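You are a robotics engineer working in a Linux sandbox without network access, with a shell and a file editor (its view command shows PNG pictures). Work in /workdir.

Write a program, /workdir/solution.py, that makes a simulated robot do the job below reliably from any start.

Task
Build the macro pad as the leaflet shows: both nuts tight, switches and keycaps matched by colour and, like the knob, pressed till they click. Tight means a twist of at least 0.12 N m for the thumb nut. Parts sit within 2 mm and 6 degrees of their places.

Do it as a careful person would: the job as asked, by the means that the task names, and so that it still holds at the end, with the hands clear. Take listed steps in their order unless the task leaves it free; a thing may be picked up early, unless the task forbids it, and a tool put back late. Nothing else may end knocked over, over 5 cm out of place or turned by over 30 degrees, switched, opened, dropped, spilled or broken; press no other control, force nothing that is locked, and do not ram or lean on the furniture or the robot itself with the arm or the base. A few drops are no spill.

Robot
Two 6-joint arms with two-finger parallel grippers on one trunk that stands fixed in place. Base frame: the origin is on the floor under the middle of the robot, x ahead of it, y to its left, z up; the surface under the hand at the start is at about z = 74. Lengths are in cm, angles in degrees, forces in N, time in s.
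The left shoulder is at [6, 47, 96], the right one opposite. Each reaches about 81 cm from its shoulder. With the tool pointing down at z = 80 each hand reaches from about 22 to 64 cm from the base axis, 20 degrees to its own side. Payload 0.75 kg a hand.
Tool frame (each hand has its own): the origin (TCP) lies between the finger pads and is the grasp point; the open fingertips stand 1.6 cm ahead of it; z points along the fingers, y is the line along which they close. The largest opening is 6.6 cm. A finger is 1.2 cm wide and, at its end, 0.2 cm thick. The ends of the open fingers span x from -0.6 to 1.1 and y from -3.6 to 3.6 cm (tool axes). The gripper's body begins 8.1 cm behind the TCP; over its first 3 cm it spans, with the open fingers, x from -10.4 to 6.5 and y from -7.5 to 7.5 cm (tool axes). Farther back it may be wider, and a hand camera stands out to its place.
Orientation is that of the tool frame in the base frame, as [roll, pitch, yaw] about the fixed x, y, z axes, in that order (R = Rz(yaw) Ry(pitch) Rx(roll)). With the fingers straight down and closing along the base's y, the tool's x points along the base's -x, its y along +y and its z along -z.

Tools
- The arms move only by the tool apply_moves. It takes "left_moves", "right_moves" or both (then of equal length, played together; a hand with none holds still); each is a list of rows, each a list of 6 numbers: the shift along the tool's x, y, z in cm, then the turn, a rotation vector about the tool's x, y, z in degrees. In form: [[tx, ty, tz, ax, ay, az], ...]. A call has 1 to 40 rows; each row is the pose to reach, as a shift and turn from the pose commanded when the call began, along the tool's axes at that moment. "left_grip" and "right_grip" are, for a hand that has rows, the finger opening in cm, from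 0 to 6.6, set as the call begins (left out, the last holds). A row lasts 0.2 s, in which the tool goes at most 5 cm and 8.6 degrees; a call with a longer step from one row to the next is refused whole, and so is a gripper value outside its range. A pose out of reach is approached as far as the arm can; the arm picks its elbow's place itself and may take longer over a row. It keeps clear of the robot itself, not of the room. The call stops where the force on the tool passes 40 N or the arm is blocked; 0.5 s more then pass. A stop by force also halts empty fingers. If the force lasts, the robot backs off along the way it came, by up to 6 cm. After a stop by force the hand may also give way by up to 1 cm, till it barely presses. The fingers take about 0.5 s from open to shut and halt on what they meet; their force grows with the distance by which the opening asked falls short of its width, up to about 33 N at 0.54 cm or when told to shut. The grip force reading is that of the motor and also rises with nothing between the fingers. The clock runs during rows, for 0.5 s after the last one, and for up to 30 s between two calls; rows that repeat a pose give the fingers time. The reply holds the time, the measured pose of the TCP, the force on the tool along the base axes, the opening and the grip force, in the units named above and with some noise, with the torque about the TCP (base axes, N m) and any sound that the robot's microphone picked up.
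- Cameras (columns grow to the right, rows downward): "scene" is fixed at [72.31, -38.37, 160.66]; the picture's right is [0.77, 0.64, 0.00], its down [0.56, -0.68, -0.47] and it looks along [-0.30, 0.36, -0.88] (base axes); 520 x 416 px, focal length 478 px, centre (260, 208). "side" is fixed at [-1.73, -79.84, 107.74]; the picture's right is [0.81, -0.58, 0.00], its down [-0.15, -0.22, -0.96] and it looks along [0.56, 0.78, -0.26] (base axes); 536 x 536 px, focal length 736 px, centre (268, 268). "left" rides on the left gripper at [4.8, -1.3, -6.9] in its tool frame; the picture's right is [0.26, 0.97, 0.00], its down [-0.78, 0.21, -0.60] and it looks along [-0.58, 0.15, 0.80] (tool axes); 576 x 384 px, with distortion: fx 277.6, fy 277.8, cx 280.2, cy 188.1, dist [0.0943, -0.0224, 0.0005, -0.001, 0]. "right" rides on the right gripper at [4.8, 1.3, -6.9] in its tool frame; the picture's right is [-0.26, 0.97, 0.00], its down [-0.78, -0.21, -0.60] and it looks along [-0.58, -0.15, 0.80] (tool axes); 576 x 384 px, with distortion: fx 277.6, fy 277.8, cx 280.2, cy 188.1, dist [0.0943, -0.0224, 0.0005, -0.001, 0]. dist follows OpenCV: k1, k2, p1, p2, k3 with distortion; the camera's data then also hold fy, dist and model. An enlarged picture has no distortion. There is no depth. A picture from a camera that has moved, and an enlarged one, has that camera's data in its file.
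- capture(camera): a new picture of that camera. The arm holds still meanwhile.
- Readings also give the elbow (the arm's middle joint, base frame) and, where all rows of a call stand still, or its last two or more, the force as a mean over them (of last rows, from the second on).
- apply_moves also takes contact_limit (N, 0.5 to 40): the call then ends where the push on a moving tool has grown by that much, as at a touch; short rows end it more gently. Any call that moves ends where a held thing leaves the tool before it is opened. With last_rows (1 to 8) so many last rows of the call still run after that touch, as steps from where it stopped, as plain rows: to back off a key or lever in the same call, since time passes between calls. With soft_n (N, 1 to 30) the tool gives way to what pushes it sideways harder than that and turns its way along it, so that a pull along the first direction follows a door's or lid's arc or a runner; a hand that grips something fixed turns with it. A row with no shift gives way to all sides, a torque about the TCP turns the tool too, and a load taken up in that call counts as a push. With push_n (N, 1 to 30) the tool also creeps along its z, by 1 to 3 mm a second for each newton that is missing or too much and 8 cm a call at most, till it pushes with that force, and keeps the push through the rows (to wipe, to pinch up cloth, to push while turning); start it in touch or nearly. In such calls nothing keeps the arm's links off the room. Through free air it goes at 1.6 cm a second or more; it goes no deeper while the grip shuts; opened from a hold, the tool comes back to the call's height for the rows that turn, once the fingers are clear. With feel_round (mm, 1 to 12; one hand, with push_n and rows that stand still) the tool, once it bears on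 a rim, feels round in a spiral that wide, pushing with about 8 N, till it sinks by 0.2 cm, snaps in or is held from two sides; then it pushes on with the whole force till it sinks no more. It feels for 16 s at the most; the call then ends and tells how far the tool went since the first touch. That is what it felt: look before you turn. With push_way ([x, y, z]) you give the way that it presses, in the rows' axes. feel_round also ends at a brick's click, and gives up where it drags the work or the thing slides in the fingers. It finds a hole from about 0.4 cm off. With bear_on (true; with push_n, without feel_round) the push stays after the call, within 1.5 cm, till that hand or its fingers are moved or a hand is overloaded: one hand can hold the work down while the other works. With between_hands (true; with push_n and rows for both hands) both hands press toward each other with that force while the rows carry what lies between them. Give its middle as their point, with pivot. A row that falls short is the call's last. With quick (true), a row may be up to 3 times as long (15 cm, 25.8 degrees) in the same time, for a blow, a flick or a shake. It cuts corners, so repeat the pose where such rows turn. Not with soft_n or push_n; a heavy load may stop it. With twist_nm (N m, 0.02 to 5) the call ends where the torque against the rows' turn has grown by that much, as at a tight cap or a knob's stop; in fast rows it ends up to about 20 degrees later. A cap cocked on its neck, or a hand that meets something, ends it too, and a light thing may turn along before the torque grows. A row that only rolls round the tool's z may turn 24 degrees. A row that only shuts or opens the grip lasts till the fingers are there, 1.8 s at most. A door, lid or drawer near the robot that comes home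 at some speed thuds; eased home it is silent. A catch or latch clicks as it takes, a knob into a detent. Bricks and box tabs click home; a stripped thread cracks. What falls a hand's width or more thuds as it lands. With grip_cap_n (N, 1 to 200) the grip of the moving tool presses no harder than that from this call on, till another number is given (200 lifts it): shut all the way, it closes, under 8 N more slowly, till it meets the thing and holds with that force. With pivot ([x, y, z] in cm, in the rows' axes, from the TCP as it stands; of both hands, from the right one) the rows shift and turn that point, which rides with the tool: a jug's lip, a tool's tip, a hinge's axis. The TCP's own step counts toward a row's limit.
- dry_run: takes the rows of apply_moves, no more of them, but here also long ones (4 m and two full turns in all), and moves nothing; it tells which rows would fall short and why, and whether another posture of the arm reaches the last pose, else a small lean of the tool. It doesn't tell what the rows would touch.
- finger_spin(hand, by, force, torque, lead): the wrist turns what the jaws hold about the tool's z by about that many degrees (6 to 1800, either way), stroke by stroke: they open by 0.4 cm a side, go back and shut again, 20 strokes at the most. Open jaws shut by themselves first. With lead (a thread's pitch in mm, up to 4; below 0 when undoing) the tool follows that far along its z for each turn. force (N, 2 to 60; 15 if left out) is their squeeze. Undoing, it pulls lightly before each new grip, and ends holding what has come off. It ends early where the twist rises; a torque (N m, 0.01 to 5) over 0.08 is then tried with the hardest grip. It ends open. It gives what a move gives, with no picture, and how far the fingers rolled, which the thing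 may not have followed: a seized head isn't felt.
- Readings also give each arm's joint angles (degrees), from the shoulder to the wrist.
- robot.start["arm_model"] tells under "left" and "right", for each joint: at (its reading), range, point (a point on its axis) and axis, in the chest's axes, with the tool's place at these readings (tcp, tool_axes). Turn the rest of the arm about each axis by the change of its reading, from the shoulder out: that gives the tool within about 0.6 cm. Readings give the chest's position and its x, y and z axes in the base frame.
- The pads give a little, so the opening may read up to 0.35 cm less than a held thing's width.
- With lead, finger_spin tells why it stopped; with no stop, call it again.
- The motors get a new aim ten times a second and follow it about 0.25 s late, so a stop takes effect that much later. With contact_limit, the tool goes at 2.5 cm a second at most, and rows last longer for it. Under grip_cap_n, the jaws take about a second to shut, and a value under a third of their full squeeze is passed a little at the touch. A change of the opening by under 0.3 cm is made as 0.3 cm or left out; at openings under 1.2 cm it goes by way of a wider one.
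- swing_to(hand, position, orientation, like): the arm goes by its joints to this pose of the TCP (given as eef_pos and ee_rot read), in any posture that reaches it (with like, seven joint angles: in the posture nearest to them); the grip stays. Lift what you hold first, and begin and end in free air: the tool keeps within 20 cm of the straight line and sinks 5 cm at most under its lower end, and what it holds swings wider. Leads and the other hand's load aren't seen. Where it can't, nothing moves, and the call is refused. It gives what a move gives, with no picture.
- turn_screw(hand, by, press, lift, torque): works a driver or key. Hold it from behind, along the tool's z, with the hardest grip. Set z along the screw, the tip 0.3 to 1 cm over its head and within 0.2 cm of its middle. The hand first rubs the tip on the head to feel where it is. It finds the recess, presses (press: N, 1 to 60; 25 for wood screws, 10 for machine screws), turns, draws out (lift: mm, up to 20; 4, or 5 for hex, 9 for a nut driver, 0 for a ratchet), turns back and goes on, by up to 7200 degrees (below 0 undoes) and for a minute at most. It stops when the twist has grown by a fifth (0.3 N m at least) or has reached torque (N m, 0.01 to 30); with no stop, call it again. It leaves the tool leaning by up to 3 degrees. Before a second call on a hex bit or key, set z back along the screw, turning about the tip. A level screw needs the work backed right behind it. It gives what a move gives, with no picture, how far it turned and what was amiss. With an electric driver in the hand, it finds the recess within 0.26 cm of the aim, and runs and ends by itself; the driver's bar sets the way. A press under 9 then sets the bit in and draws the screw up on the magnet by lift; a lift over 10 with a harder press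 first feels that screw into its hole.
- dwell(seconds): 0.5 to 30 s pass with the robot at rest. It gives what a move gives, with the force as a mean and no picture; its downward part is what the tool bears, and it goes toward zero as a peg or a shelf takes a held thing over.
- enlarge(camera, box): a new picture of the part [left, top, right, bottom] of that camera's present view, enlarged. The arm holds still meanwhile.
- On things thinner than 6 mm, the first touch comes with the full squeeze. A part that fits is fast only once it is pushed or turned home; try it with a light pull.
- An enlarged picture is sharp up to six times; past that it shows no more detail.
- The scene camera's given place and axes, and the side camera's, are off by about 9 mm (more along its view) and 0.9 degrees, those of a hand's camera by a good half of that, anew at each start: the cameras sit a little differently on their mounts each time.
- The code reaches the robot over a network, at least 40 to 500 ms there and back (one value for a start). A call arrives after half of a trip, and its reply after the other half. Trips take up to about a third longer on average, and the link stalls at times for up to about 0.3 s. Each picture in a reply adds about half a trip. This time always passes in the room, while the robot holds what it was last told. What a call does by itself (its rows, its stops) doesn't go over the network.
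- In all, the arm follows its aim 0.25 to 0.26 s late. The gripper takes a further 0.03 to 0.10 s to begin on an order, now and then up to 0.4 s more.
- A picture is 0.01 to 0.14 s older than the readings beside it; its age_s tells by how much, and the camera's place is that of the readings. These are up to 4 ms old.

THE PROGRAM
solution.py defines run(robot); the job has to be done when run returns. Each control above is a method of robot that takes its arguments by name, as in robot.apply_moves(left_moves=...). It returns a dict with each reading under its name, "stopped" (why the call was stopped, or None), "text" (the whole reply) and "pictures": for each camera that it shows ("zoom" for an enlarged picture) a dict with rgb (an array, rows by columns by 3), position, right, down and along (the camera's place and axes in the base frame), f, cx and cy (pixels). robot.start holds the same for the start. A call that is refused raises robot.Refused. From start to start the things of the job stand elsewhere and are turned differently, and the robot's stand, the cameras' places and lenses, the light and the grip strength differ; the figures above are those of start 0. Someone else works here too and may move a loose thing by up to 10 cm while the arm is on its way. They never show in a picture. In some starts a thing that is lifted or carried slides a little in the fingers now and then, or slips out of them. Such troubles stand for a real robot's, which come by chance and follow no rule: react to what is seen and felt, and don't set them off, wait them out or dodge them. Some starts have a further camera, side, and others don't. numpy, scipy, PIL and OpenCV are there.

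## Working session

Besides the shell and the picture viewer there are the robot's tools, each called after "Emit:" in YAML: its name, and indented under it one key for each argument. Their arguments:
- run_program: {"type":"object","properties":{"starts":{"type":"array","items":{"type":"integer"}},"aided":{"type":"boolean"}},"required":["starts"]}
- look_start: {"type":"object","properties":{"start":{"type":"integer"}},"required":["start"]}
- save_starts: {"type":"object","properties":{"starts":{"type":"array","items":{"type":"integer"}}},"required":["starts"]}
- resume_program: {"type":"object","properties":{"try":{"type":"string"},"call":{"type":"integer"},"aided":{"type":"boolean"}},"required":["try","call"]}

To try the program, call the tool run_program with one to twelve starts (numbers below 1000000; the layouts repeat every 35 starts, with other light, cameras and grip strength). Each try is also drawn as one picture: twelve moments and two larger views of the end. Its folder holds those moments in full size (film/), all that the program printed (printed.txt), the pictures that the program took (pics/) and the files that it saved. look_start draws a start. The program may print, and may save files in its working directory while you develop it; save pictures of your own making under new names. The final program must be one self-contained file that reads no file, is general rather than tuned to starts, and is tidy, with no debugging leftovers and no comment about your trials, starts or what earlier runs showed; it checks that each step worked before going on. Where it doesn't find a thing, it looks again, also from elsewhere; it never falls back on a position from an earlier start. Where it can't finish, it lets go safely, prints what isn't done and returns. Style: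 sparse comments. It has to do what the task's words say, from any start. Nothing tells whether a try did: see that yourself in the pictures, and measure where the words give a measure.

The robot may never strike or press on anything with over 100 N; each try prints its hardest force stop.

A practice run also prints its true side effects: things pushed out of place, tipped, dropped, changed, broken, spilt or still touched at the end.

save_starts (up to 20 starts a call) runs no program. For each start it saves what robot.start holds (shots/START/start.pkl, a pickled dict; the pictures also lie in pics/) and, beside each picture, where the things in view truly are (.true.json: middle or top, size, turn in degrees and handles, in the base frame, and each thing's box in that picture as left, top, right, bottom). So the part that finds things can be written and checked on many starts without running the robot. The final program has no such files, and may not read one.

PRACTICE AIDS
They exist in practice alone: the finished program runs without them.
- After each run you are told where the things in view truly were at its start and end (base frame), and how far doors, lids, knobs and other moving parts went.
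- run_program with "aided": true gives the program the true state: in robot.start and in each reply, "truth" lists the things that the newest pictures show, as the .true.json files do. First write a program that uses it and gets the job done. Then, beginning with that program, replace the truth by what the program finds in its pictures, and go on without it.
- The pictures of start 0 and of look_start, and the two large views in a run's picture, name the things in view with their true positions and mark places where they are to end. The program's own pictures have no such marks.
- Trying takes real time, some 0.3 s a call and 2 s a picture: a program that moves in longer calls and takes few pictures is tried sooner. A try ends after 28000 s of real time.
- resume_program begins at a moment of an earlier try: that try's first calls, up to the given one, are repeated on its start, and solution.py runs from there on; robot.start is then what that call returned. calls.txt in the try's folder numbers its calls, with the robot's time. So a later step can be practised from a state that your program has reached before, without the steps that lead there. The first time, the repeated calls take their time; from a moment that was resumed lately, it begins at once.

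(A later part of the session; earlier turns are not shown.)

```bash
cd /workdir; cat src/d_arm.py src/e_world.py
```

```text
# ---------------------------------------------------------------- the arms

AXES = (2, 1, 1, 2, 1, 2)
LINKS = ((0, 0, 0), (0, 0, 0), (5.955, 0, 30), (0, 0, 30), (0, 0, 0), (0, 0, 0))
HAND = 20.0
LOWEST, HIGHEST = np.array([-120, -95, 22, -135, 8, -168.0]), np.array([120, 69.4, 165, 135, 120, 168.0])
PLAY = np.array([0.28, 0.68, 0.3, 0.05, 0.03, 0.25])
GIVE = np.array([0, 0.2, 0.2, 0, 0, 0])
MOUNT = {'left': frame((4.8, -1.3, -6.9), turn((-31.15, -24.0, 72.5))),
         'right': frame((4.8, 1.3, -6.9), turn((-25.66, -33.42, 100.83)))}
DOWN = np.diag([-1.0, 1.0, -1.0, 1.0])


class Trouble(Exception):
    pass


def check(reply):
    if reply['stopped'] or 'out of reach' in reply['text']:
        raise Trouble(reply['stopped'] or 'the arm does not get there')


def downward(point, yaw=0.0, lean=0.0):
    """A tool pose; at yaw 0 the camera is on the side of -x and a lean points the fingers toward +x."""
    return frame(point, turn((0, 0, yaw)) @ turn((0, -lean, 0))) @ DOWN


def loads(q):
    """How each of three flex terms bends the joints."""
    a = np.radians(q)
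    upper, fore = np.sin(a[1] + 0.196), np.sin(a[1] + a[2])
    hand = fore * np.cos(a[4]) + np.cos(a[1] + a[2]) * np.sin(a[4]) * np.cos(a[3])
    out = np.zeros((6, 3))
    out[1, 0], out[2, 1], out[4, 2] = upper + 0.6 * fore + 0.15 * hand, fore + 0.3 * hand, hand
    return out


def sag(q):
    return np.array([0, -0.9 * loads(q)[1, 0], -0.55, 0, 0, 0])


class Arm:
    """One arm. Poses are true ones: errors holds its joint offsets, flex and camera mount."""

    def __init__(self, robot, state, hand):
        self.robot, self.state, self.hand = robot, state, hand
        side = 1 if hand == 'right' else -1
        self.signs = np.array([side, 1, 1, side, 1, side])
        self.shoulder = np.array([6.0, -47.0 * side, 96.0])
        self.lens = state['pictures'][hand]
        self.errors, self.lag, self.white, self.paper = np.zeros(15), np.zeros(6), np.zeros(2), np.zeros(2)
        self.parked = self.clicked = False

    def call(self, name, **arguments):
        reply = getattr(self.robot, name)(**arguments)
        self.state.update(reply)
        heard = ' '.join(line for line in reply['text'].splitlines() if line.startswith('heard'))
        self.clicked = (self.clicked or 'snap' in heard or 'click' in heard) and 'pop' not in heard
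        return reply

    def reading(self, name):
        return np.array(self.state[f'{self.hand}_{name}'], float)

    def chain(self, q):
        frames = [frame(self.shoulder)]
        for axis, link, angle in zip(AXES, LINKS, q * self.signs):
            frames.append(frames[-1] @ frame(link, turn(np.eye(3)[axis] * angle)))
        return frames[1:] + [frames[-1] @ frame((0, 0, HAND))]

    def rates(self, frames, pose):
        """Shift and turn of a pose that rides on the hand, in its own axes, per degree of each joint."""
        axes = np.array([F[:3, k] for F, k in zip(frames, AXES)]) * self.signs[:, None]
        levers = pose[:3, 3] - np.array([F[:3, 3] for F in frames[:6]])
        return np.c_[np.radians(np.cross(axes, levers)) @ pose[:3, :3], axes @ pose[:3, :3]].T

    def joints(self):
        """The joint readings, sharpened by the finer reading of the TCP."""
        q = np.delete(self.reading('joint angles'), 2)
        frames = self.chain(q)
        read = frame(self.reading('eef_pos'), Rotation.from_euler('xyz', self.reading('ee_rot'), True).as_matrix())
        weight = np.array([5, 5, 5, 1, 1, 1.0])
        A = np.r_[self.rates(frames, frames[-1]) * weight[:, None], np.eye(6)]
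        return q + np.linalg.lstsq(A, np.r_[gap(frames[-1], read) * weight, np.zeros(6)], rcond=None)[0]

    def bend(self, q):
        return self.errors[:6] + loads(q) @ self.errors[6:9]

    def tool(self, q=None):
        q = self.joints() if q is None else q
        return self.chain(q + self.bend(q))[-1]

    def mount(self):
        return MOUNT[self.hand] @ step(self.errors[9:])

    def solve(self, pose):
        """Joint readings that put the tool at a pose; None if it is out of reach."""
        wrist = pose[:3, 3] - HAND * pose[:3, 2] - self.shoulder
        out, upper, fore = np.hypot(*wrist[:2]), norm(LINKS[2]), norm(LINKS[3])
        cosine = (wrist @ wrist - upper ** 2 - fore ** 2) / (2 * upper * fore)
        if abs(cosine) >= 1:
            return None
        elbow, kink = np.arccos(cosine), np.arctan2(LINKS[2][0], LINKS[2][2])
        rise = np.arctan2(out, wrist[2]) - np.arctan2(fore * np.sin(elbow), upper + fore * cosine)
        q = np.degrees([np.arctan2(wrist[1], wrist[0]), rise - kink, elbow + kink])
        W = (turn((0, 0, q[0])) @ turn((0, q[1] + q[2], 0))).T @ pose[:3, :3]
        q = np.r_[q, np.degrees([np.arctan2(W[1, 2], W[0, 2]), np.arccos(np.clip(W[2, 2], -1, 1)),
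                                 np.arctan2(W[2, 1], -W[2, 0])])] * self.signs
        q = q - self.bend(q - self.bend(q))
        return q if np.all((q > LOWEST) & (q < HIGHEST)) else None

    def bearing(self, point):
        return np.degrees(np.arctan2(point[1] - self.shoulder[1], point[0] - self.shoulder[0]))

    def reach(self, spots):
        return np.abs(spots - planar(self.shoulder))

    def vantage(self, point, distance, yaw, slant, head_on=False):
        """The tool's pose from which a point shows above the fingers."""
        ray = turn((0, 0, 0 if head_on else self.bearing(point))) @ turn((0, -slant, 0)) @ -UP
        down = unit(np.cross(ray, turn((0, 0, yaw))[:, 1]))
        camera = frame(point - distance * ray, np.c_[np.cross(down, ray), down, ray] @ turn((-23.7, 0, 0)))
        return camera @ inv(self.mount())

    def play(self, path, grip=None, hold=0, loaded=False, **options):
        """Run the joints through a path, one row each, aiming ahead by their sag and friction."""
        before = last = self.joints()
        start, rows, way = self.chain(before + sag(before) + self.lag)[-1], [], np.zeros(6)
        for q in path:
            way, last = np.clip(way + (q - last) / 0.12, -1, 1), q
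            aim = q + sag(q) + PLAY * way
            rows.append(gap(start, self.chain(aim)[-1]).tolist())
        count = int(max(norm(rows[0][:3]) / 2.5, norm(rows[0][3:]) / 8.4)) + 1
        rows[:1] = np.linspace(np.zeros(6), rows[0], min(count, 6) + 1)[1:].tolist()
        options[f'{self.hand}_moves'] = rows + rows[-1:] * hold
        if grip is not None:
            options[f'{self.hand}_grip'] = float(np.clip(grip, 0, 6.6))
        reply = self.call('apply_moves', **options)
        now = self.joints()
        lag = aim - now - sag(now)
        due = np.where(np.abs(now - before) > 0.5, PLAY * way, np.clip(lag, -PLAY, PLAY))
        self.lag = due if reply['stopped'] else lag if loaded else due + np.clip(0.6 * (lag - due), -0.25, 0.25)
        return reply

    def stay(self, grip=None, rows=1, **options):
        options[f'{self.hand}_moves'] = [[0.0] * 6] * rows
        if grip is not None:
            options[f'{self.hand}_grip'] = float(np.clip(grip, 0, 6.6))
        return self.call('apply_moves', **options)

    def lean(self, force):
        """Bear down harder by a force, straight, through the give of the shoulder and the elbow."""
        q = self.joints()
        frames = self.chain(q)
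        sink = frames[-1][2, :3] @ self.rates(frames, frames[-1])[:3]
        first = q + sag(q) + self.lag
        aim = first - GIVE * np.degrees(sink) / 100 * force
        hop = gap(self.chain(first)[-1], self.chain(aim)[-1])
        reply = self.call('apply_moves', **{f'{self.hand}_moves': [(hop * s).tolist() for s in (0.33, 0.67, 1, 1)]})
        now = self.joints()
        self.lag = -sag(now) if reply['stopped'] else aim - now - sag(now)
        return reply

    def line(self, start, end, pace=2.0):
        """Joints along the straight line between two poses."""
        hop = gap(start, end)
        path = [self.solve(start @ step(hop * s)) for s in easing(max(norm(hop[:3]) / pace, norm(hop[3:]) / 5))]
        if path[-1] is None:
            raise Trouble(f'the {self.hand} hand cannot reach {end[:3, 3].round(1)}')
        return [q for q in path if q is not None]

    def slide(self, pose, pace=2.0, **options):
        return self.follow(self.line(self.tool(), pose, pace), **options)

    def follow(self, path, **options):
        for k in range(0, len(path), 34):
            reply = self.play(path[k:k + 34], **options)
            if reply['stopped']:
                break
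        return reply

    def miss(self, pose, point):
        """Where a point of the tool has yet to go, in base axes, and the turn that is left."""
        here = self.tool() @ frame(point)
        return apply(pose, point) - here[:3, 3], gap(here, pose)[3:]

    def nudge(self, pose, point, drop, **options):
        """One step: down, and sideways onto a pose by the wrist, which sticks least, unless that is far off."""
        q, (off, twist) = self.joints(), self.miss(pose, point)
        frames = self.chain(q + self.bend(q))
        here = frames[-1] @ frame(point)
        J = self.rates(frames, here)
        J[:3] = here[:3, :3] @ J[:3]
        if norm(off[:2]) > 0.3 or norm(twist[:2]) > 1.3:
            change = np.linalg.solve(J, np.r_[off[:2], -drop, twist])
        else:
            weight = np.array([30, 30, 0, 1, 1, 3])
            change = np.linalg.solve(J, np.r_[0, 0, -drop, 0, 0, 0])
            change[3:] += np.linalg.lstsq(J[:, 3:] * weight[:, None], np.r_[off, twist] * weight, rcond=None)[0]
        check(self.play([q + change * 0.6, q + change], **options))

    def settle(self, pose, point=(PAD_X, 0, TIP_Z), side=0.1, height=0.2):
        for _ in range(4):
            off, twist = self.miss(pose, point)
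            if norm(off[:2]) < side and abs(off[2]) < height and norm(twist[:2]) < 1.3 and abs(twist[2]) < 0.6:
                break
            if off[2] < -height and self.reading('wrist_force')[2] > 11:
                break
            self.nudge(pose, point, -off[2] * (abs(off[2]) > height))

    def sink(self, pose, point=(PAD_X, 0, TIP_Z), near=0.08):
        """Step down to a pose, or till something bears the tool; how far above the pose it ends."""
        height, extra, free = -self.miss(pose, point)[0][2], 0.0, 3.0
        for _ in range(16):
            if height < near:
                break
            self.nudge(pose, point, min(height, 0.22) + extra, loaded=True)
            before, height = height, -self.miss(pose, point)[0][2]
            force = self.reading('wrist_force')[2]
            if before - height < 0.08:
                if force > free + 3:
                    break
                extra += 0.07
        return height


def easing(need):
    """Shares of the way for rows that start and end gently and are at most 1 / need long."""
    count = int(np.ceil(need)) + 3
    speed = np.minimum(np.minimum(np.arange(1, count + 1) / 2, np.arange(count, 0, -1) ** 1.5 / 6), 1)
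    return np.cumsum(speed) / speed.sum()


# ---------------------------------------------------------------- where things are, and how the arms err

RESTING, PROPPED = np.array([5, 5, 0.03, 0.2, 0.2, 60]), np.array([5, 5, 2, 15, 15, 60])
ERRORS = np.r_[[2.5] * 6, [0.5] * 3, [0.5] * 3, [0.5] * 3]
ROUND = ('nut', 'knob')
LARGE = ('case', 'board', 'plate')
MIDDLE = 0.6 * UP


class Thing:
    def __init__(self, kind, pose, colour=None, spread=RESTING):
        self.kind, self.pose, self.colour = kind, pose, colour
        self.rest, self.spread, self.shape, self.score = pose, spread, SHAPES[kind], 0.0
        self.tints, self.failures = [], []

    def __str__(self):
        return f'{self.colour} {self.kind}' if self.colour else self.kind

    @property
    def place(self):
        return self.pose[:3, 3]

    @property
    def middle(self):
        return apply(self.pose, MIDDLE)

    @property
    def spot(self):
        return planar(self.middle if self.tipped else self.place)

    @property
    def tipped(self):
        return tilt_of(self.pose) > 30 and self.kind not in LARGE

    @property
    def half(self):
        return -self.shape.points[:, :2].min(0)

    @property
    def heights(self):
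        return apply(self.pose, self.shape.points)[:, 2]

    def margin(self, spots):
        return margin(spots, self.spot, np.exp(1j * np.radians(yaw_of(self.pose))), self.half)

    def distance(self, points):
        return self.shape.distance(apply(inv(self.pose), points)).min()

    def rim(self):
        ring = oblong(*self.half[[0, 0, 1, 1]] * (-1, 1, -1, 1), 0)
        count = int(self.half.max()) + 1
        return planar(apply(self.pose, np.linspace(ring, np.roll(ring, 1, 0), count, endpoint=False))).ravel()


class View(Picture):
    """An enlarged picture of a hand camera, of the given width in cm about a point."""

    def __init__(self, arm, point=None, width=None, box=None):
        if box is None:
            lens = arm.lens
            x, y, z = apply(inv(arm.tool() @ arm.mount()), point)
            square_radius = min((x * x + y * y) / z ** 2, 2)
            bulge = 1 + lens['dist'][0] * square_radius + lens['dist'][1] * square_radius ** 2
            whole = np.array(lens['rgb'].shape[1::-1])
            size = whole * np.clip(lens['f'] * width / z / whole[0], 1 / 6, 1)
            centre = lens['f'] * bulge * np.array([x, y]) / z + (lens['cx'], lens['cy'])
            corner = np.clip(centre - size / 2, 0, whole - size)
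            box = np.r_[corner, corner + size]
        super().__init__(arm.call('enlarge', camera=arm.hand, box=[int(v) for v in box])['pictures']['zoom'])
        self.arm, self.q, self.opening = arm, arm.joints(), float(arm.reading('width'))
        self.blockers = [(finger_shape(self.opening, 0.06), inv(arm.mount()))]

    def camera(self):
        return self.arm.tool(self.q) @ self.arm.mount()

    def local(self, pose):
        return inv(self.camera()) @ pose

    def ground(self, pixel, height=TABLE):
        camera = self.camera()
        ray = self.ray(pixel) @ camera[:3, :3].T
        return camera[:3, 3] + ray * (height - camera[2, 3]) / np.minimum(ray[..., 2:], -0.05)


class World:
    """Fits the arms' errors and the things' poses to all sightings at once."""

    def __init__(self, arms):
        self.arms, self.sightings = arms, []

    def note(self, view, thing, found):
        """A thing of None stands for the fingers of the hand that took the view."""
        noise = np.diag(np.square([0.025, 0.025, 0.025, 0.1, 0.1, 0.1]))
        sight = found.pose[:3, 3] @ found.pose[:3, :3]
        small = thing is not None and thing.kind not in LARGE
        noise[:3, :3] += np.outer(sight, sight) * (0.012 if small else 0.003) ** 2
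        if small:
            noise[3:, 3:] += np.diag(np.square([1, 1, 500 if thing.kind in ROUND else 0.5]))
        weight = np.linalg.solve(np.eye(6) + found.info @ noise, found.info)
        self.sightings.append((view.arm, view.q, thing, found.pose, weight))

    def move(self, thing, pose):
        """The thing is at a new pose; its earlier sightings stay with a copy."""
        former = copy.copy(thing)
        self.sightings = [(*s[:2], former, *s[3:]) if s[2] is thing else s for s in self.sightings]
        thing.pose = thing.rest = pose if thing.spread is PROPPED else flat(*pose[:2, 3], thing.rest[2, 3], yaw_of(pose))

    def update(self, view, thing, found):
        """Add a sighting. If it does not agree with the earlier ones, the thing has moved."""
        self.note(view, thing, found)
        self.adjust()
        miss = gap(view.local(thing.pose), found.pose)
        if miss @ self.sightings[-1][4] @ miss > 25:
            self.sightings.pop()
            self.move(thing, view.camera() @ found.pose)
            self.note(view, thing, found)
            self.adjust(3)

    def adjust(self, rounds=2):
        things = list({id(s[2]): s[2] for s in self.sightings if s[2] is not None}.values())
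        slots = {id(thing): 30 + 6 * k for k, thing in enumerate(things)}
        stiff = 1 / np.concatenate([ERRORS, ERRORS, *(thing.spread for thing in things)]) ** 2
        for _ in range(rounds):
            H = np.diag(stiff)
            push = stiff * np.concatenate([-arm.errors for arm in self.arms] + [gap(t.pose, t.rest) for t in things])
            for arm, q, thing, seen, weight in self.sightings:
                J, columns = np.zeros((6, 15)), 15 * self.arms.index(arm) + np.arange(15)
                due = inv(arm.mount())
                if thing is not None:
                    frames = arm.chain(q + arm.bend(q))
                    due = due @ inv(frames[-1]) @ thing.pose
                    J[:, :6] = -arm.rates(frames, thing.pose)
                    J[:, 6:9] = J[:, :6] @ loads(q)
                    J, columns = np.c_[J, np.eye(6)], np.r_[columns, slots[id(thing)] + np.arange(6)]
                back = due[:3, :3].T
                J[:3, 9:12] = J[3:, 12:15] = -back
                J[:3, 12:15] = -back @ np.radians(np.cross(np.eye(3), due[:3, 3])).T
                miss = gap(due, seen)
                weight = weight / (1 + miss @ weight @ miss / 25) ** 0.75
                H[np.ix_(columns, columns)] += J.T @ weight @ J
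                push[columns] += J.T @ weight @ miss
            change = np.linalg.solve(H, push)
            for k, arm in enumerate(self.arms):
                arm.errors = arm.errors + change[15 * k:15 * k + 15]
            for thing in things:
                thing.pose = thing.pose @ step(change[slots[id(thing)]:][:6])
```

```bash
cd /workdir; cat src/f_move.py; sed -n 1,200p src/g_find.py
```

```text
# ---------------------------------------------------------------- moving about

BODY = np.array([(x, y, -7.5) for x in (-2.8, 2.8) for y in (-7.6, 0, 7.6)]
                + [(x, y, z) for x, z in ((-12.2, -11), (-10.8, -8), (5.5, -6.5), (6.5, -8.1)) for y in (-2.5, 2.5)])
# Balls (centre, radius) that the controller keeps clear of the robot's stand.
GUARDS = np.array([(x, side * y, z, r) for x, y, z, r in ((-0.7, 2.2, -4, 5.2), (0.3, 6, -8, 3)) for side in (-1, 1)])
STAND_X, STAND_Z = 17.0, 84.3
LEAFLET_SLOPE, LEAFLET_TOP = 0.57, 103.0


def finger_points(opening):
    return np.array([(PAD_X - 0.07 * h + x * (0.5 + 0.28 * h), side * (opening / 2 + y * (0.18 + 0.45 * h)), TIP_Z - h)
                     for side in (-1, 1) for h in (0, 0.6, 1.2, 2.2, 4) for x in (-1, 0, 1) for y in (0, 1)])


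OPEN_FINGERS = finger_points(6.6)


def hand_points(opening):
    """The hand in detail: the rail, the fingers with their roots, and the cameras."""
    rail = itertools.product((-1.9, 1.9), np.linspace(-7.6, 7.6, 39), (-7.1, -9.6))
    roots = itertools.product((-2.3, 2.3), np.array([-1, 1]) * (opening / 2 + 2.8), (-4.1, -7.1))
    return np.vstack([*rail, *roots, finger_points(opening), BODY[6:]])


class Mover:
    def __init__(self, robot):
        self.state = dict(robot.start)
        self.arms = self.builder, self.helper = Arm(robot, self.state, 'left'), Arm(robot, self.state, 'right')
        self.world = World(self.arms)
        self.loose, self.hints, self.filled = [], [], []
        self.pad = self.tray = self.held = self.holder = None
        self.leaflet, self.stage, self.searches, self.nuts = 56.0, 0, 0, [None, None]

    def things(self):
        return self.loose + [self.pad] * (self.pad is not None)

    def overreach(self, pose, points=BODY, spare=2.4):
        """How far the hand's body would stand in the leaflet."""
        x, _, z = apply(pose, points).T
        return (x + spare - self.leaflet - LEAFLET_SLOPE * (z - TABLE) - 3 * np.maximum(z - LEAFLET_TOP, 0)).max()

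    def outside(self, arm, pose):
        """Drawn back and up till the whole hand is in front of the leaflet's boards."""
        depth = max(self.overreach(pose), self.overreach(pose, OPEN_FINGERS, 1.6), 0)
        poses = [frame(np.array([-1, 0, rise]) * depth / (1 + LEAFLET_SLOPE * rise)) @ pose for rise in (0.7, 1.5, 4, 0)]
        return next((p for p in poses if arm.solve(p) is not None), None)

    def backed(self, pose, distance):
        """Drawn back along the fingers, or straight out of the gap between the leaflet's boards."""
        return frame(-distance * pose[:3, 2] * (1, self.overreach(pose) <= 0, 1)) @ pose

    def usable(self, arm, pose):
        q = arm.solve(pose)
        if q is None or q[1] > 67.5 or q[2] < 36 or q[4] < 12 or np.any(np.abs(q[3::2]) > (100, 160)) or self.overreach(pose) > 0:
            return False
        x, _, z = apply(pose, np.r_[GUARDS[:, :3], BODY]).T
        clearance = np.hypot(np.maximum(x - STAND_X, 0), np.maximum(z - STAND_Z, 0))
        return np.all(clearance > np.r_[GUARDS[:, 3], [0.3] * len(BODY)]) and z.min() > TABLE + 1.5

    def room(self, pose, opening, but=None):
        """The least distance between the hand and the things."""
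        points = apply(pose, np.r_[finger_points(opening), BODY])
        near = [t for t in self.things() if t is not but and t.margin(planar(points)).min() < 1.5]
        return min([t.distance(points) for t in near] + [1.5])

    def level(self, poses):
        """The height of the TCP at which the hand and its load pass over everything along these poses."""
        points = np.r_[finger_points(6.6 * (self.held is None))[::5], BODY]
        if self.held is not None:
            points = np.r_[points, apply(self.held.grasp, self.held.shape.points)]
        points = np.array([apply(pose, points) - (0, 0, pose[2, 3]) for pose in poses])
        skyline = np.full(points.shape[:2], TABLE + (1.7 if self.held else 4.0))
        for thing in self.things():
            skyline = np.maximum(skyline, thing.heights.max() * (thing.margin(planar(points)) < 3))
        return (skyline + 1.1 - points[..., 2]).max()

    def travel(self, arm, goal, grip=None):
        """Up, across and down to a pose, with the other arm out of the way."""
        for other in self.arms:
            if other is not arm and not other.parked:
                self.park(other)
        arm.parked = False
        self.cross(arm, goal, grip)

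    def park(self, arm):
        self.cross(arm, downward((26, np.sign(arm.shoulder[1]) * 40, 98)))
        arm.parked = True

    def cross(self, arm, goal, grip=None):
        start, end = self.outside(arm, arm.tool()), self.outside(arm, goal)
        if end is None:
            raise Trouble(f'the {arm.hand} hand cannot reach {goal[:3, 3].round(1)}')
        if start is not None and norm(gap(start, arm.tool())) > 0.4:
            check(arm.slide(start))
        inward = arm.line(end, goal, 1.0) if norm(gap(end, goal)) > 0.2 else []
        start, goal = arm.tool(), end
        first, last = arm.joints(), arm.solve(goal)
        level = self.level([arm.tool(q) for q in np.linspace(first, last, 30)])
        rise, sink = (max(level - pose[2, 3], 0) for pose in (start, goal))
        up = arm.line(start, lifted(start, rise)) if rise > 0.3 else [first]
        down = arm.line(lifted(goal, sink), goal) if sink > 0.3 else [last]
        marks = [arm.tool(q) for q in np.linspace(up[-1], down[0], 9)]
        hops = np.array([gap(a, b) for a, b in zip(marks, marks[1:])])
        need = 8 * max(np.linalg.norm(hops[:, :3], axis=1).max() / 3, np.linalg.norm(hops[:, 3:], axis=1).max() / 6)
        across = []
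        for share in easing(need):
            q = up[-1] + (down[0] - up[-1]) * share
            pose = arm.tool(q)
            pose[2, 3] = marks[0][2, 3] + (marks[-1][2, 3] - marks[0][2, 3]) * share
            mended = self.outside(arm, pose)
            across.append(q if mended is None else arm.solve(mended))
        check(arm.follow(up + across + down + inward, grip=grip))

    def view_from_above(self, arm, point, distance, yaw=0.0, head_on=False, **framing):
        """A view as steep as the arm can manage; None if it cannot get one."""
        for slant in range(12, 60, 4):
            pose = arm.vantage(point, distance, yaw, slant, head_on)
            if self.usable(arm, pose) and self.overreach(pose, OPEN_FINGERS, 1.6) <= 0:
                self.travel(arm, pose, None if self.held else 6.6)
                return View(arm, point, **framing)
        return None


# ---------------------------------------------------------------- finding the parts

COLOURS = {'red': (0.81, -0.07), 'orange': (0.42, -0.6), 'yellow': (0.08, -0.78), 'green': (-0.57, -0.43),
           'blue': (-0.54, 0.41), 'purple': (0.3, 0.61), 'pink': (0.31, 0.18)}
LILAC, BRASS = np.array([0.085, 0.25]), (0.2, -0.6)
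STOCK = {'switch': 7, 'cap': 7, 'nut': 2, 'knob': 1}
SKINS = {kind: np.vstack([square(half, z, cut=half * cut) for half, z in rings for cut in (0.3, 0.6, 0.9)])
         for kind, rings in (('switch', ((0.45, 1.15), (0.53, 1.15), (0.65, 1.03), (0.72, 0.9), (0.75, 0.74))),
                             ('cap', ((0.3, 1.15), (0.55, 1.15), (0.76, 0.95), (0.82, 0.7), (0.82, 0.03), (0.34, 0.03))),
                             ('housing', ((0.2, 0), (0.45, 0), (0.7, 0.2), (0.7, 0.38))))}
SKINS.update({kind: np.vstack([circle(r, z) for r, z in ((0.6, 0.05), (radius, 0.3), (radius, 0.75), (0.6, top))])
              for kind, radius, top in (('nut', 0.89, 1.0), ('knob', 0.95, 1.66))})
BORES = {'nut': (0.37, 1.0, 0.5), 'knob': (0.33, 1.66, 0.15)}
TUMBLING = (0.5, 0.5, 0.5, 15, 15, 15)
SURVEYS = ([(x, y) for k, y in enumerate((-30, -12, 6, 24, 42)) for x in (26, 38.5, 51, 63)[::1 - 2 * (k % 2)]],
           [(x, y) for k, y in enumerate((33, 15, -3, -21, -39)) for x in (23, 33, 45, 57, 66)[::1 - 2 * (k % 2)]])
GRID = np.stack([*np.mgrid[16:74:0.25, -44:56:0.25], np.full((232, 400), TABLE)], -1)


def tone(rgb):
    """Red and blue against green, whatever the brightness."""
    level = np.log(np.float32(rgb) + 8)
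    return level[..., ::2] - level[..., 1:2]


def tones(view, pose, points):
    pixels = view.project(apply(pose, points))
    return tone(view.read(pixels[None], view.rgb)[0]) - view.arm.white


def skin(view, kind, pose, points):
    """The colours at those of a part's points that are in sight."""
    points = apply(pose, points)
    shown = ~hidden(points, [(SHAPES[kind], pose), *view.blockers], 0.06)
    return view.read(view.project(points)[None], view.rgb)[0], shown


def tint_of(view, kind, pose):
    """Judged by the bright and vivid spots: glare washes out some, and shaded ones take on the table's colour."""
    rgb, shown = skin(view, kind, pose, SKINS[kind])
    rgb = rgb[shown if shown.sum() > 9 else ...]
    samples = tone(rgb) - view.arm.white
    return np.average(samples, 0, (np.maximum(samples @ unit(np.median(samples, 0)), 0.001) * (rgb.max(1) + 1.0)) ** 4)


def likeness(view, kind, colour, pose):
    """The share of a part's surface that has the colour it should have."""
    votes = []
    for name, due in [(kind, BRASS if kind == 'nut' else COLOURS.get(colour))] + [('housing', None)] * (kind == 'switch'):
        rgb, shown = skin(view, kind, pose, SKINS[name])
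        samples = planar(tone(rgb) - view.arm.white)[shown]
        ratio = samples / planar(due or (1, 0))
        votes += list(np.abs(samples) < 0.33 if due is None else (np.abs(ratio) > 0.3) & (np.abs(np.angle(ratio)) < 0.7))
    return np.mean(votes or [0])


def unlikeness(tint, colour):
    ratio = np.log(planar(tint) / planar(COLOURS[colour]) + 1e-6)
    return np.hypot(0.35 * ratio.real, ratio.imag)


def agreement(view, kind, pose):
    """How well the colours of the board or the plate lie as they should; about 1 at best."""
    if kind == 'board':
        marks = [(np.vstack([oblong(-x, x, -y, y, 0.5) for x in (0.1, 2.6, 5) for y in (0.3, 0.6)]), 'green', 1),
                 (np.vstack([oblong(-x, x, -y, y, 0.5) for x, y in ((6, 1), (6, 2), (1, 3.3), (4.5, 3.3))]), 'green', -1),
                 (circle(0.5, 1.17, ENCODER, 8), 'green', -0.7)]
    else:
        marks = [(square(0.9, 0.5, at, 0.9 * 0.6), colour, 1 / 7) for colour, at in SEATS.items()]
    return sum(weight * np.clip(tones(view, pose, points) @ unit(COLOURS[colour]) / 0.2, 0, 1).mean()
               for points, colour, weight in marks)


def mosaic(views):
    """The table from above: its tones and brightness, and where it has been seen."""
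    shade, light, best = np.zeros(GRID.shape[:2] + (2,)), np.zeros(GRID.shape[:2]), np.ones(GRID.shape[:2])
    for view in views:
        pixels = view.project(apply(inv(view.camera()), GRID))
        outward = np.abs(2 * pixels / view.size - 1).max(-1)
        rgb, use = view.read(pixels, cv2.blur(view.rgb, (3, 3))), outward < best
        shade[use], light[use], best[use] = tone(rgb[use]) - view.arm.white, rgb[use].mean(-1), outward[use]
    return shade, light, best < 1


def patches(kind, views, limit):
    """Places where the colour of a large part covers about its area, the likeliest first."""
    shade, light, seen = mosaic(views)
    red, blue = shade[..., 0], shade[..., 1]
    framed = cv2.dilate(np.uint8((red < -0.15) & (blue > 0.15)), np.ones((65, 65))) > 0
    mask, area = {'case': ((blue > 0.1) & (red > 0) & (red < 0.3), 110),
                  'board': ((red < -0.1) & (blue < -0.12), 48),
                  'plate': ((np.hypot(red, blue) < 0.08) & (light > 0.9 * np.median(light[seen])) & framed, 45)}[kind]
    mask = np.float32(mask & seen & (GRID[..., 0] < limit))
    distance = np.hypot(*np.mgrid[-12:12.1:0.25, -12:12.1:0.25])
    inner, outer = (cv2.filter2D(mask, -1, np.float32(np.clip((r - distance) / 3, 0, 1)), borderType=0) / 16 / area
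                    for r in (9, 12))
    merit = np.minimum(inner, 2 - inner) - (outer - inner)
    places = []
    for _ in range(4):
        best = GRID[np.unravel_index(np.argmax(merit), merit.shape)]
        merit[np.linalg.norm(GRID - best, axis=-1) < 8] = -9
        places.append(best)
    return places


def end_for_end(view, shape, pose):
    """How much better a part fits when turned by half a turn."""
    this, other = (fit(view, shape, pose @ flat(0, 0, 0, angle), [0.001] * 6, 0.05, spacing=1.5).score for angle in (0, 180))
    return other - this


def blobs(view):
    """Pixels where something of a small part's size differs from its surroundings."""
    shrink = view.f / norm(view.ground(view.c) - view.camera()[:3, 3]) / 8
    lab = cv2.resize(view.lab, None, fx=1 / shrink, fy=1 / shrink, interpolation=cv2.INTER_AREA)
    coded = np.clip(lab * (2, 1.5, 1.5) + (0, 128, 128), 0, 255).astype(np.uint8)
    odd = np.linalg.norm((coded - cv2.medianBlur(coded, 37).astype(np.float32)) / (2.5, 1.5, 1.5), axis=2)
    odd = cv2.GaussianBlur(np.minimum(odd, 25), (0, 0), 4)
    rows, columns = np.nonzero((odd >= cv2.dilate(odd, np.ones((9, 9)))) & (odd > 9))
    pixels = (np.c_[columns, rows] + 0.5) * shrink - 0.5
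    return pixels[view.inside(pixels, 8 * shrink)]


def identify(view, point, radius):
    """The kind of small part that fits best when stood near a point, and the fit."""
    fits = {}
    for kind in STOCK:
        poses = [view.local(flat(*point, yaw)) for yaw in ((0,) if kind in ROUND else range(0, 90, 15))]
        found = search(view, SHAPES[kind], poses, radius, (0.5, 0.5, 0.25, 1, 1, 10), 0.06, 2)[0]
        seen = apply(found.pose, SHAPES[kind].points)
        shown = view.inside(view.project(seen)) & ~hidden(seen, view.blockers)
        found.score *= min(1, shown.mean() / 0.8)
        fits[kind] = found
    return max(fits.items(), key=lambda item: item[1].score)


def right_way_up(view, kind, pose):
    """A round part that stands on end shows by its bore which end is up."""
    rise, (radius, height, enough) = (view.camera() @ pose)[2, 2], BORES[kind]
    if abs(rise) > 0.8:
        flip = frame(height * UP, turn((180, 0, 0)))
        pose = pose @ flip if rise < 0 else pose
        if fit(view, Shape().paint(circle(radius, height)), pose, [0.04] * 6, 0.04, spacing=2).score > enough:
            pose = pose @ flip
    return fit(view, SHAPES[kind], pose, TUMBLING, 0.1)


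def tumbled(view, kind, middle, radius, spins=(0,), grain=0.06):
    """Fits of a small part that may lie any way up near a point."""
    poses = [view.local(frame(middle, turn((0, 0, heading)) @ turn((tilt, 0, 0)) @ turn((0, 0, spin))) @ frame(-MIDDLE))
             for tilt in (0, 25, 50, *((70, 90, 112) if kind in ROUND else (75, 98, 118)), 140, 160, 180)
             for spin in (spins if tilt % 180 and kind not in ROUND else (0,))
             for heading in range(0, 360 if tilt % 180 else 1 if kind in ROUND else 90, 15)]
    fits = search(view, KNURLED.get(kind, SHAPES[kind]), poses, radius, TUMBLING, grain, 10)
    if kind not in ROUND:
        return fits
    plain = [right_way_up(view, kind, found.pose) for found in fits]
    return [Fit(p.pose, p.info, p.score * found.score / (fits[0].score + 1e-6)) for p, found in zip(plain, fits)]


class Finder(Mover):
    def find_fingers(self, arm):
        """Learn how the camera sits on the hand."""
        for opening in (5.0, 2.0):
            arm.stay(opening, 4)
            view, pose = View(arm, apply(arm.tool(), (PAD_X, 0, 0.7)), opening + 3.5), inv(arm.mount())
            view.blockers = []
            poses = [frame(pose[:3, 3] * depth, pose) for depth in np.linspace(0.85, 1.15, 7)]
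            found = search(view, finger_shape(view.opening), poses if opening > 3 else [pose],
                           1.5 if opening > 3 else 0.3, (0.5, 0.5, 0.5, 0.6, 0.6, 0.6), 0.07)[0]
            if found.score > 0.6:
                self.world.note(view, None, found)
                self.world.adjust(3)

    def survey(self, spots, yaw=0.0):
        views = [self.view_from_above(self.builder if y > -1 else self.helper, np.array([x, y, TABLE]), 37, yaw,
                                      box=(184, 0, 376, 128)) for x, y in spots]
        return [view for view in views if view is not None]

    def sight(self, view, thing, radius, turns=(0,), depths=(1,), shifts=(0,), blockers=()):
        """Fit a large part near where it is thought to be."""
        poses = [view.local(frame((shift.real, shift.imag, 0)) @ thing.pose @ flat(0, 0, 0, angle))
                 for shift in shifts for angle in turns]
        poses = [frame(pose[:3, 3] * depth, pose) for pose in poses for depth in depths]
        spread = (2, 2, 2, 12, 12, 8) if thing.spread is PROPPED or len(depths) > 1 else (1, 1, 0.3, 1, 1, 5)
        grain = 0.2 if len(poses) > 9 else 0.1
        fits = search(view, thing.shape, poses, radius, spread, grain, 3 + len(poses) // 12, blockers)
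        if thing.kind != 'case':
            fits += [fit(view, thing.shape, f.pose @ flat(0, 0, 0, 180), spread, 0.3, blockers) for f in fits]
        found = max(fits, key=lambda f: f.score + (0 if thing.kind == 'case' else 0.4 * agreement(view, thing.kind, f.pose)))
        if found.score < 0.7 and len(depths) > 1:
            poses = [frame(found.pose[:3, 3] * depth, found.pose @ flat(0, 0, 0, angle))
                     for depth in np.linspace(0.88, 1.12, 9) for angle in (-3, 0, 3)]
            found = max(found, search(view, thing.shape, poses, 1.5, spread, 0.12, 4, blockers)[0], key=lambda f: f.score)
        found = fit(view, thing.shape, found.pose, spread, 0.15, blockers, spacing=3)
        if len(turns) > 9 and thing.kind == 'case' and end_for_end(view, thing.shape, found.pose) > 0:
            found = fit(view, thing.shape, found.pose @ flat(0, 0, 0, 180), spread, 0.15, blockers, spacing=3)
        return found if found.score > 0.52 and found.count > 150 else None
```

```bash
cd /workdir; sed -n 200,400p src/g_find.py
```

```text
        return found if found.score > 0.52 and found.count > 150 else None

    def seek(self, thing, distance=0.0):
        """Search all round for a large part, within some distance of where it was."""
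        shifts = (0,) if distance == 0 else np.r_[0, distance * 0.75 * np.exp(2j * np.pi * np.arange(6) / 6)]
        if thing.spread is PROPPED:
            self.world.move(thing, flat(*thing.place[:2], TABLE + 1))
        for arm, yaw in ((self.builder, 0), (self.builder, -50), (self.helper, 0)):
            view = self.view_from_above(arm, thing.place, 36, yaw, width=28 + 1.6 * distance)
            found = view and self.sight(view, thing, 4.5, range(0, 180, 9), (0.95, 1) if distance else (0.93, 1, 1.07), shifts)
            if found:
                self.world.move(thing, view.camera() @ found.pose)
                self.world.note(view, thing, found)
                self.world.adjust(4)
                return True
            if distance == 0:
                break
        return False

    def circle_round(self, arm, thing, angles):
        """Look at a large part from several sides: this calibrates the arm and tells the part's ends apart."""
        fits = []
        for angle, distance in angles:
            view = self.view_from_above(arm, thing.place, distance, arm.bearing(thing.place) + angle, width=23)
            found = view and self.sight(view, thing, 4.0, (-6, 0, 6), (0.95, 1, 1.05))
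            if found:
                self.world.note(view, thing, found)
                self.world.adjust(4)
                fits.append((view, found))
        if fits and thing.kind == 'case':
            if sum(end_for_end(view, thing.shape, found.pose) for view, found in fits) > 0:
                self.world.move(thing, thing.pose @ flat(0, 0, 0, 180))
            floor = np.vstack([circle(1.8, FLOOR, (x, 0)) for x in (-3, 0, 3)])
            arm.white = arm.white + np.median([tones(v, f.pose, floor) for v, f in fits], (0, 1)) - LILAC
        return bool(fits)

    def find_large(self, kind, views):
        for attempt in range(2):
            for place in patches(kind, views, 66 if kind == 'case' else self.leaflet - 1.5):
                thing = Thing(kind, frame(place + (0, 0, kind != 'case')), spread=RESTING if kind == 'case' else PROPPED)
                if self.seek(thing) and self.circle_round(self.builder, thing, ((-45, 26), (45, 26))):
                    return thing
            views = self.survey(SURVEYS[1 - attempt], 25)
        raise Trouble(f'the {kind} is not to be found')

    def find_leaflet(self, views):
        """Learn the paper's tone in each camera, and where the paper begins at the back of the table."""
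        paper = np.zeros(GRID.shape[:2], bool)
        for arm in self.arms:
            shade, light, seen = mosaic([view for view in views if view.arm is arm])
            table = np.median(shade[seen & (GRID[..., 0] < 30)], 0)
            pale = seen & (np.linalg.norm(shade - table, axis=-1) > 0.12) & (np.linalg.norm(shade, axis=-1) < 0.17)
            far = pale & (GRID[..., 0] > 62) & (light > np.median(light[seen]))
            arm.paper = np.median(shade[far], 0) if far.sum() > 200 else np.zeros(2)
            paper |= seen & (np.linalg.norm(shade - arm.paper, axis=-1) < 0.055) & (light > 50)
        rows = np.flatnonzero(cv2.blur(np.float32(paper), (120, 3), borderType=0).max(1) > 0.6)
        self.leaflet = min((x for x in GRID[rows, 0, 0] if x > 52), default=self.leaflet)

    def gap_clearance(self, view, point):
        """A function for the distance of points from the leaflet's boards, which lean over their paper bases."""
        wood = np.median(tones(view, view.local(frame(point)), circle(2.2, 0)), 0) - view.arm.paper
        paper = np.uint8(((mosaic([view])[0] - view.arm.paper) @ wood < 0.5 * wood @ wood) & (GRID[..., 0] > self.leaflet - 2))
        paper = np.maximum.accumulate(cv2.morphologyEx(paper, cv2.MORPH_OPEN, np.ones((11, 11))))
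        beside = 0.25 * (distance_transform_edt(1 - paper) - distance_transform_edt(paper) + paper - 0.5)
        foot = minimum_filter(GRID[0, 0, 0] + 0.25 * (1 - paper).sum(0) - 0.45, 9)

        def clearance(points):
            x, y, z = points.T
            aside = map_coordinates(beside, 4 * (points - GRID[0, 0])[:, :2].T, order=1, mode='nearest')
            return np.maximum(aside, 0.87 * (np.interp(y, GRID[0, :, 1], foot) + LEAFLET_SLOPE * (z - TABLE) - x)).min()
        return clearance

    def printed(self, view, point):
        """Whether something seen near the leaflet is only a picture on it."""
        ring = tones(view, view.local(frame(point)), circle(2.2, 0)) - view.arm.paper
        usual = np.median(ring, 0)
        plain = np.mean(np.linalg.norm(ring - usual, axis=1) < 0.07) > 0.5
        return point[0] > self.leaflet - 0.5 and (not plain or not 0.07 < norm(usual) < 0.4 or usual[1] > 0.1)

    def enter(self, view, kind, found):
        """The small part that a fit shows, as a known or a new thing, with the fit turned to suit it."""
        pose, tint = view.camera() @ found.pose, tint_of(view, kind, found.pose) if kind not in ROUND else None
        near = [t for t in self.loose if t.kind not in LARGE and abs(t.spot - planar(pose[:3, 3])) < 1.6]
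        same = (t for t in near if t.kind == kind and t.spread is RESTING and (tint is None or unlikeness(tint, t.colour) < 0.55))
        thing = next(same, None) or Thing(kind, flat(*pose[:2, 3], TABLE, yaw_of(pose)))
        self.loose = [t for t in self.loose if t not in near] + [thing]
        thing.score = max(thing.score, found.score)
        if tint is not None:
            thing.tints.append(tint)
            thing.colour = min(COLOURS, key=lambda colour: unlikeness(np.mean(thing.tints, 0), colour))
        angle = yaw_of(thing.pose) - yaw_of(pose)
        return thing, found.turned(angle if kind in ROUND else 90 * round(angle / 90))

    def oddities(self, view):
        """Places on the open table where a small part may lie."""
        points = view.ground(blobs(view), TABLE + 0.7) - (0, 0, 0.7)
        return [point for point in points if not self.printed(view, point)
                and all(t.margin(planar(point)) > 0.2 for t in self.things() if t.kind in LARGE)]

    def scan(self, views):
        for view in views:
            for point in self.oddities(view):
                kind, found = identify(view, point, 0.6)
                if found.score > (0.5 if kind == 'knob' else 0.58):
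                    self.world.note(view, *self.enter(view, kind, found))
        self.world.adjust(3)

    def stray(self, view, kind, colour, middle, radius, grain=0.06):
        """The best fit of a loose part that may lie any way up near a point, and is no other part."""
        taken = [apply(self.pad.pose @ seat, MIDDLE) for seat in self.filled]
        taken += [t.middle for t in self.loose if t.score > 0.64 and (t.kind, t.colour) != (kind, colour)]
        if not view.known and self.pad.margin(planar(middle)) < radius + 2:
            base = fit(view, self.pad.shape, view.local(self.pad.pose), (0.2, 0.2, 0.2, 0.5, 0.5, 1), 0.35).pose
            view.known, view.maps = [(self.pad.shape.joined(BENEATH, np.eye(4)), base)], {}
        fits = tumbled(view, kind, middle, radius, (0, 30, 60) if self.pad.margin(planar(middle)) < 1 else (0,), grain)
        shrink = 0.05 * view.f / norm(fits[0].pose[:3, 3])
        known = known_edges(view, shrink)
        for found in fits:
            pose = view.camera() @ found.pose
            points, explained = apply(pose, SHAPES[kind].points), known[cells(view, SHAPES[kind], found.pose, shrink, 1)]
            found.score *= min(1, 1.35 - explained.sum() / (len(explained) + 1), 0.25 + likeness(view, kind, colour, found.pose))
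            airy = min(points[:, 2].min() - TABLE, *(t.distance(points) for t in [self.tray, *self.things()]))
            if airy > 0.9 or any(norm(apply(pose, MIDDLE) - other) < 0.9 for other in taken):
                found.score = 0.0
        return max(fits, key=lambda f: f.score)

    def rested(self, view, kind, found):
        """The pose that a fit shows, set on the table unless the part lies on something else."""
        camera = view.camera()
        pose = camera @ found.pose
        middle = apply(pose, MIDDLE)
        low = apply(pose, SHAPES[kind].points)[:, 2].min() - TABLE
        if low > 0.45 and any(t.margin(planar(middle)) < 0.9 for t in [self.tray, *self.things()] if t.kind not in STOCK):
            return pose
        if kind in ROUND and abs(pose[2, 2]) > 0.93:
            pose = frame(middle, turn((180 * (pose[2, 2] < 0), 0, 0))) @ frame(-MIDDLE)
            low = apply(pose, SHAPES[kind].points)[:, 2].min() - TABLE
        sight = middle - camera[:3, 3]
        return frame(-sight * low / sight[2]) @ pose

    @property
    def bar(self):
        """The score that a tumbled part must reach; it comes down while searches fail."""
        return 0.53 - 0.03 * min(self.searches, 4)

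    def hunt(self, kind, colour, views):
        """Look for a part that may have tumbled: on the pad, and where these views show something unknown."""
        places = [(view, point + 0.7 * UP, 0.8) for view in views for point in self.oddities(view)
                  if all(abs(t.spot - planar(point)) > 1 for t in self.loose if t.score > 0.64)]
        for x in (-5.2, 0, 5.2):
            view = self.view_from_above(self.builder, apply(self.pad.pose, (x, 0, DECK)), 22, self.builder.bearing(self.pad.place),
                                        width=15)
            places += [(view, apply(self.pad.pose, (x, y, DECK + 0.7)), 2.6) for y in (-2, 2) if view]
        leads = [(view, self.stray(view, kind, colour, point, radius, 0.08)) for view, point, radius in places]
        seen, best = [], (self.bar, None, None)
        for view, found in sorted(leads, key=lambda lead: -lead[1].score):
            middle = apply(self.rested(view, kind, found), MIDDLE)
            if found.score < self.bar - 0.11 or len(seen) > 3 or best[0] > 0.64:
                break
            if all(norm(middle - other) > 1.2 for other in seen):
                seen.append(middle)
                arm = self.builder if middle[1] > -1 else self.helper
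                view = self.view_from_above(arm, middle, 17, arm.bearing(middle), width=8)
                if view:
                    found = self.stray(view, kind, colour, middle, 1.3)
                    best = max(best, (found.score, view, found), key=lambda option: option[0])
        if best[1]:
            self.loose.append(Thing(kind, self.rested(best[1], kind, best[2]), colour, PROPPED))

    def sight_pad(self, view, radius=1.0, turns=(0,), blockers=(), play=0.0):
        """Fit the pad anew; the latest look tells best where it is for the hand in this posture."""
        held = [(self.held.shape, inv(view.arm.mount()) @ self.held.grasp)] if self.held else []
        found = self.sight(view, self.pad, radius, turns, blockers=[*held, *blockers])
        if found and norm(gap(view.local(self.pad.pose), found.pose) * (1, 1, 0, 0, 0, 0.1)) >= play:
            self.world.move(self.pad, view.camera() @ found.pose)
            self.world.update(view, self.pad, found)
        return found

    def find_all(self, again):
        if again:
            self.pad, self.loose = None, []
        for arm in self.arms:
            self.park(arm)
            self.find_fingers(arm)
        views = self.survey(SURVEYS[0])
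        self.pad = self.find_large('case', views)
        self.circle_round(self.helper, self.pad, ((-40, 36), (-60, 26), (20, 26)))
        self.find_leaflet(views)
        self.loose = [self.find_large(kind, views) for kind in ('plate', 'board')]
        self.tray = Thing('tray', flat(*self.loose[0].place[:2], TABLE, yaw_of(self.loose[0].pose)))
        self.scan(views)
        if any(len({t.colour or t for t in self.loose if t.kind == kind}) < count for kind, count in STOCK.items()):
            self.scan(self.survey(SURVEYS[1], 25))
```

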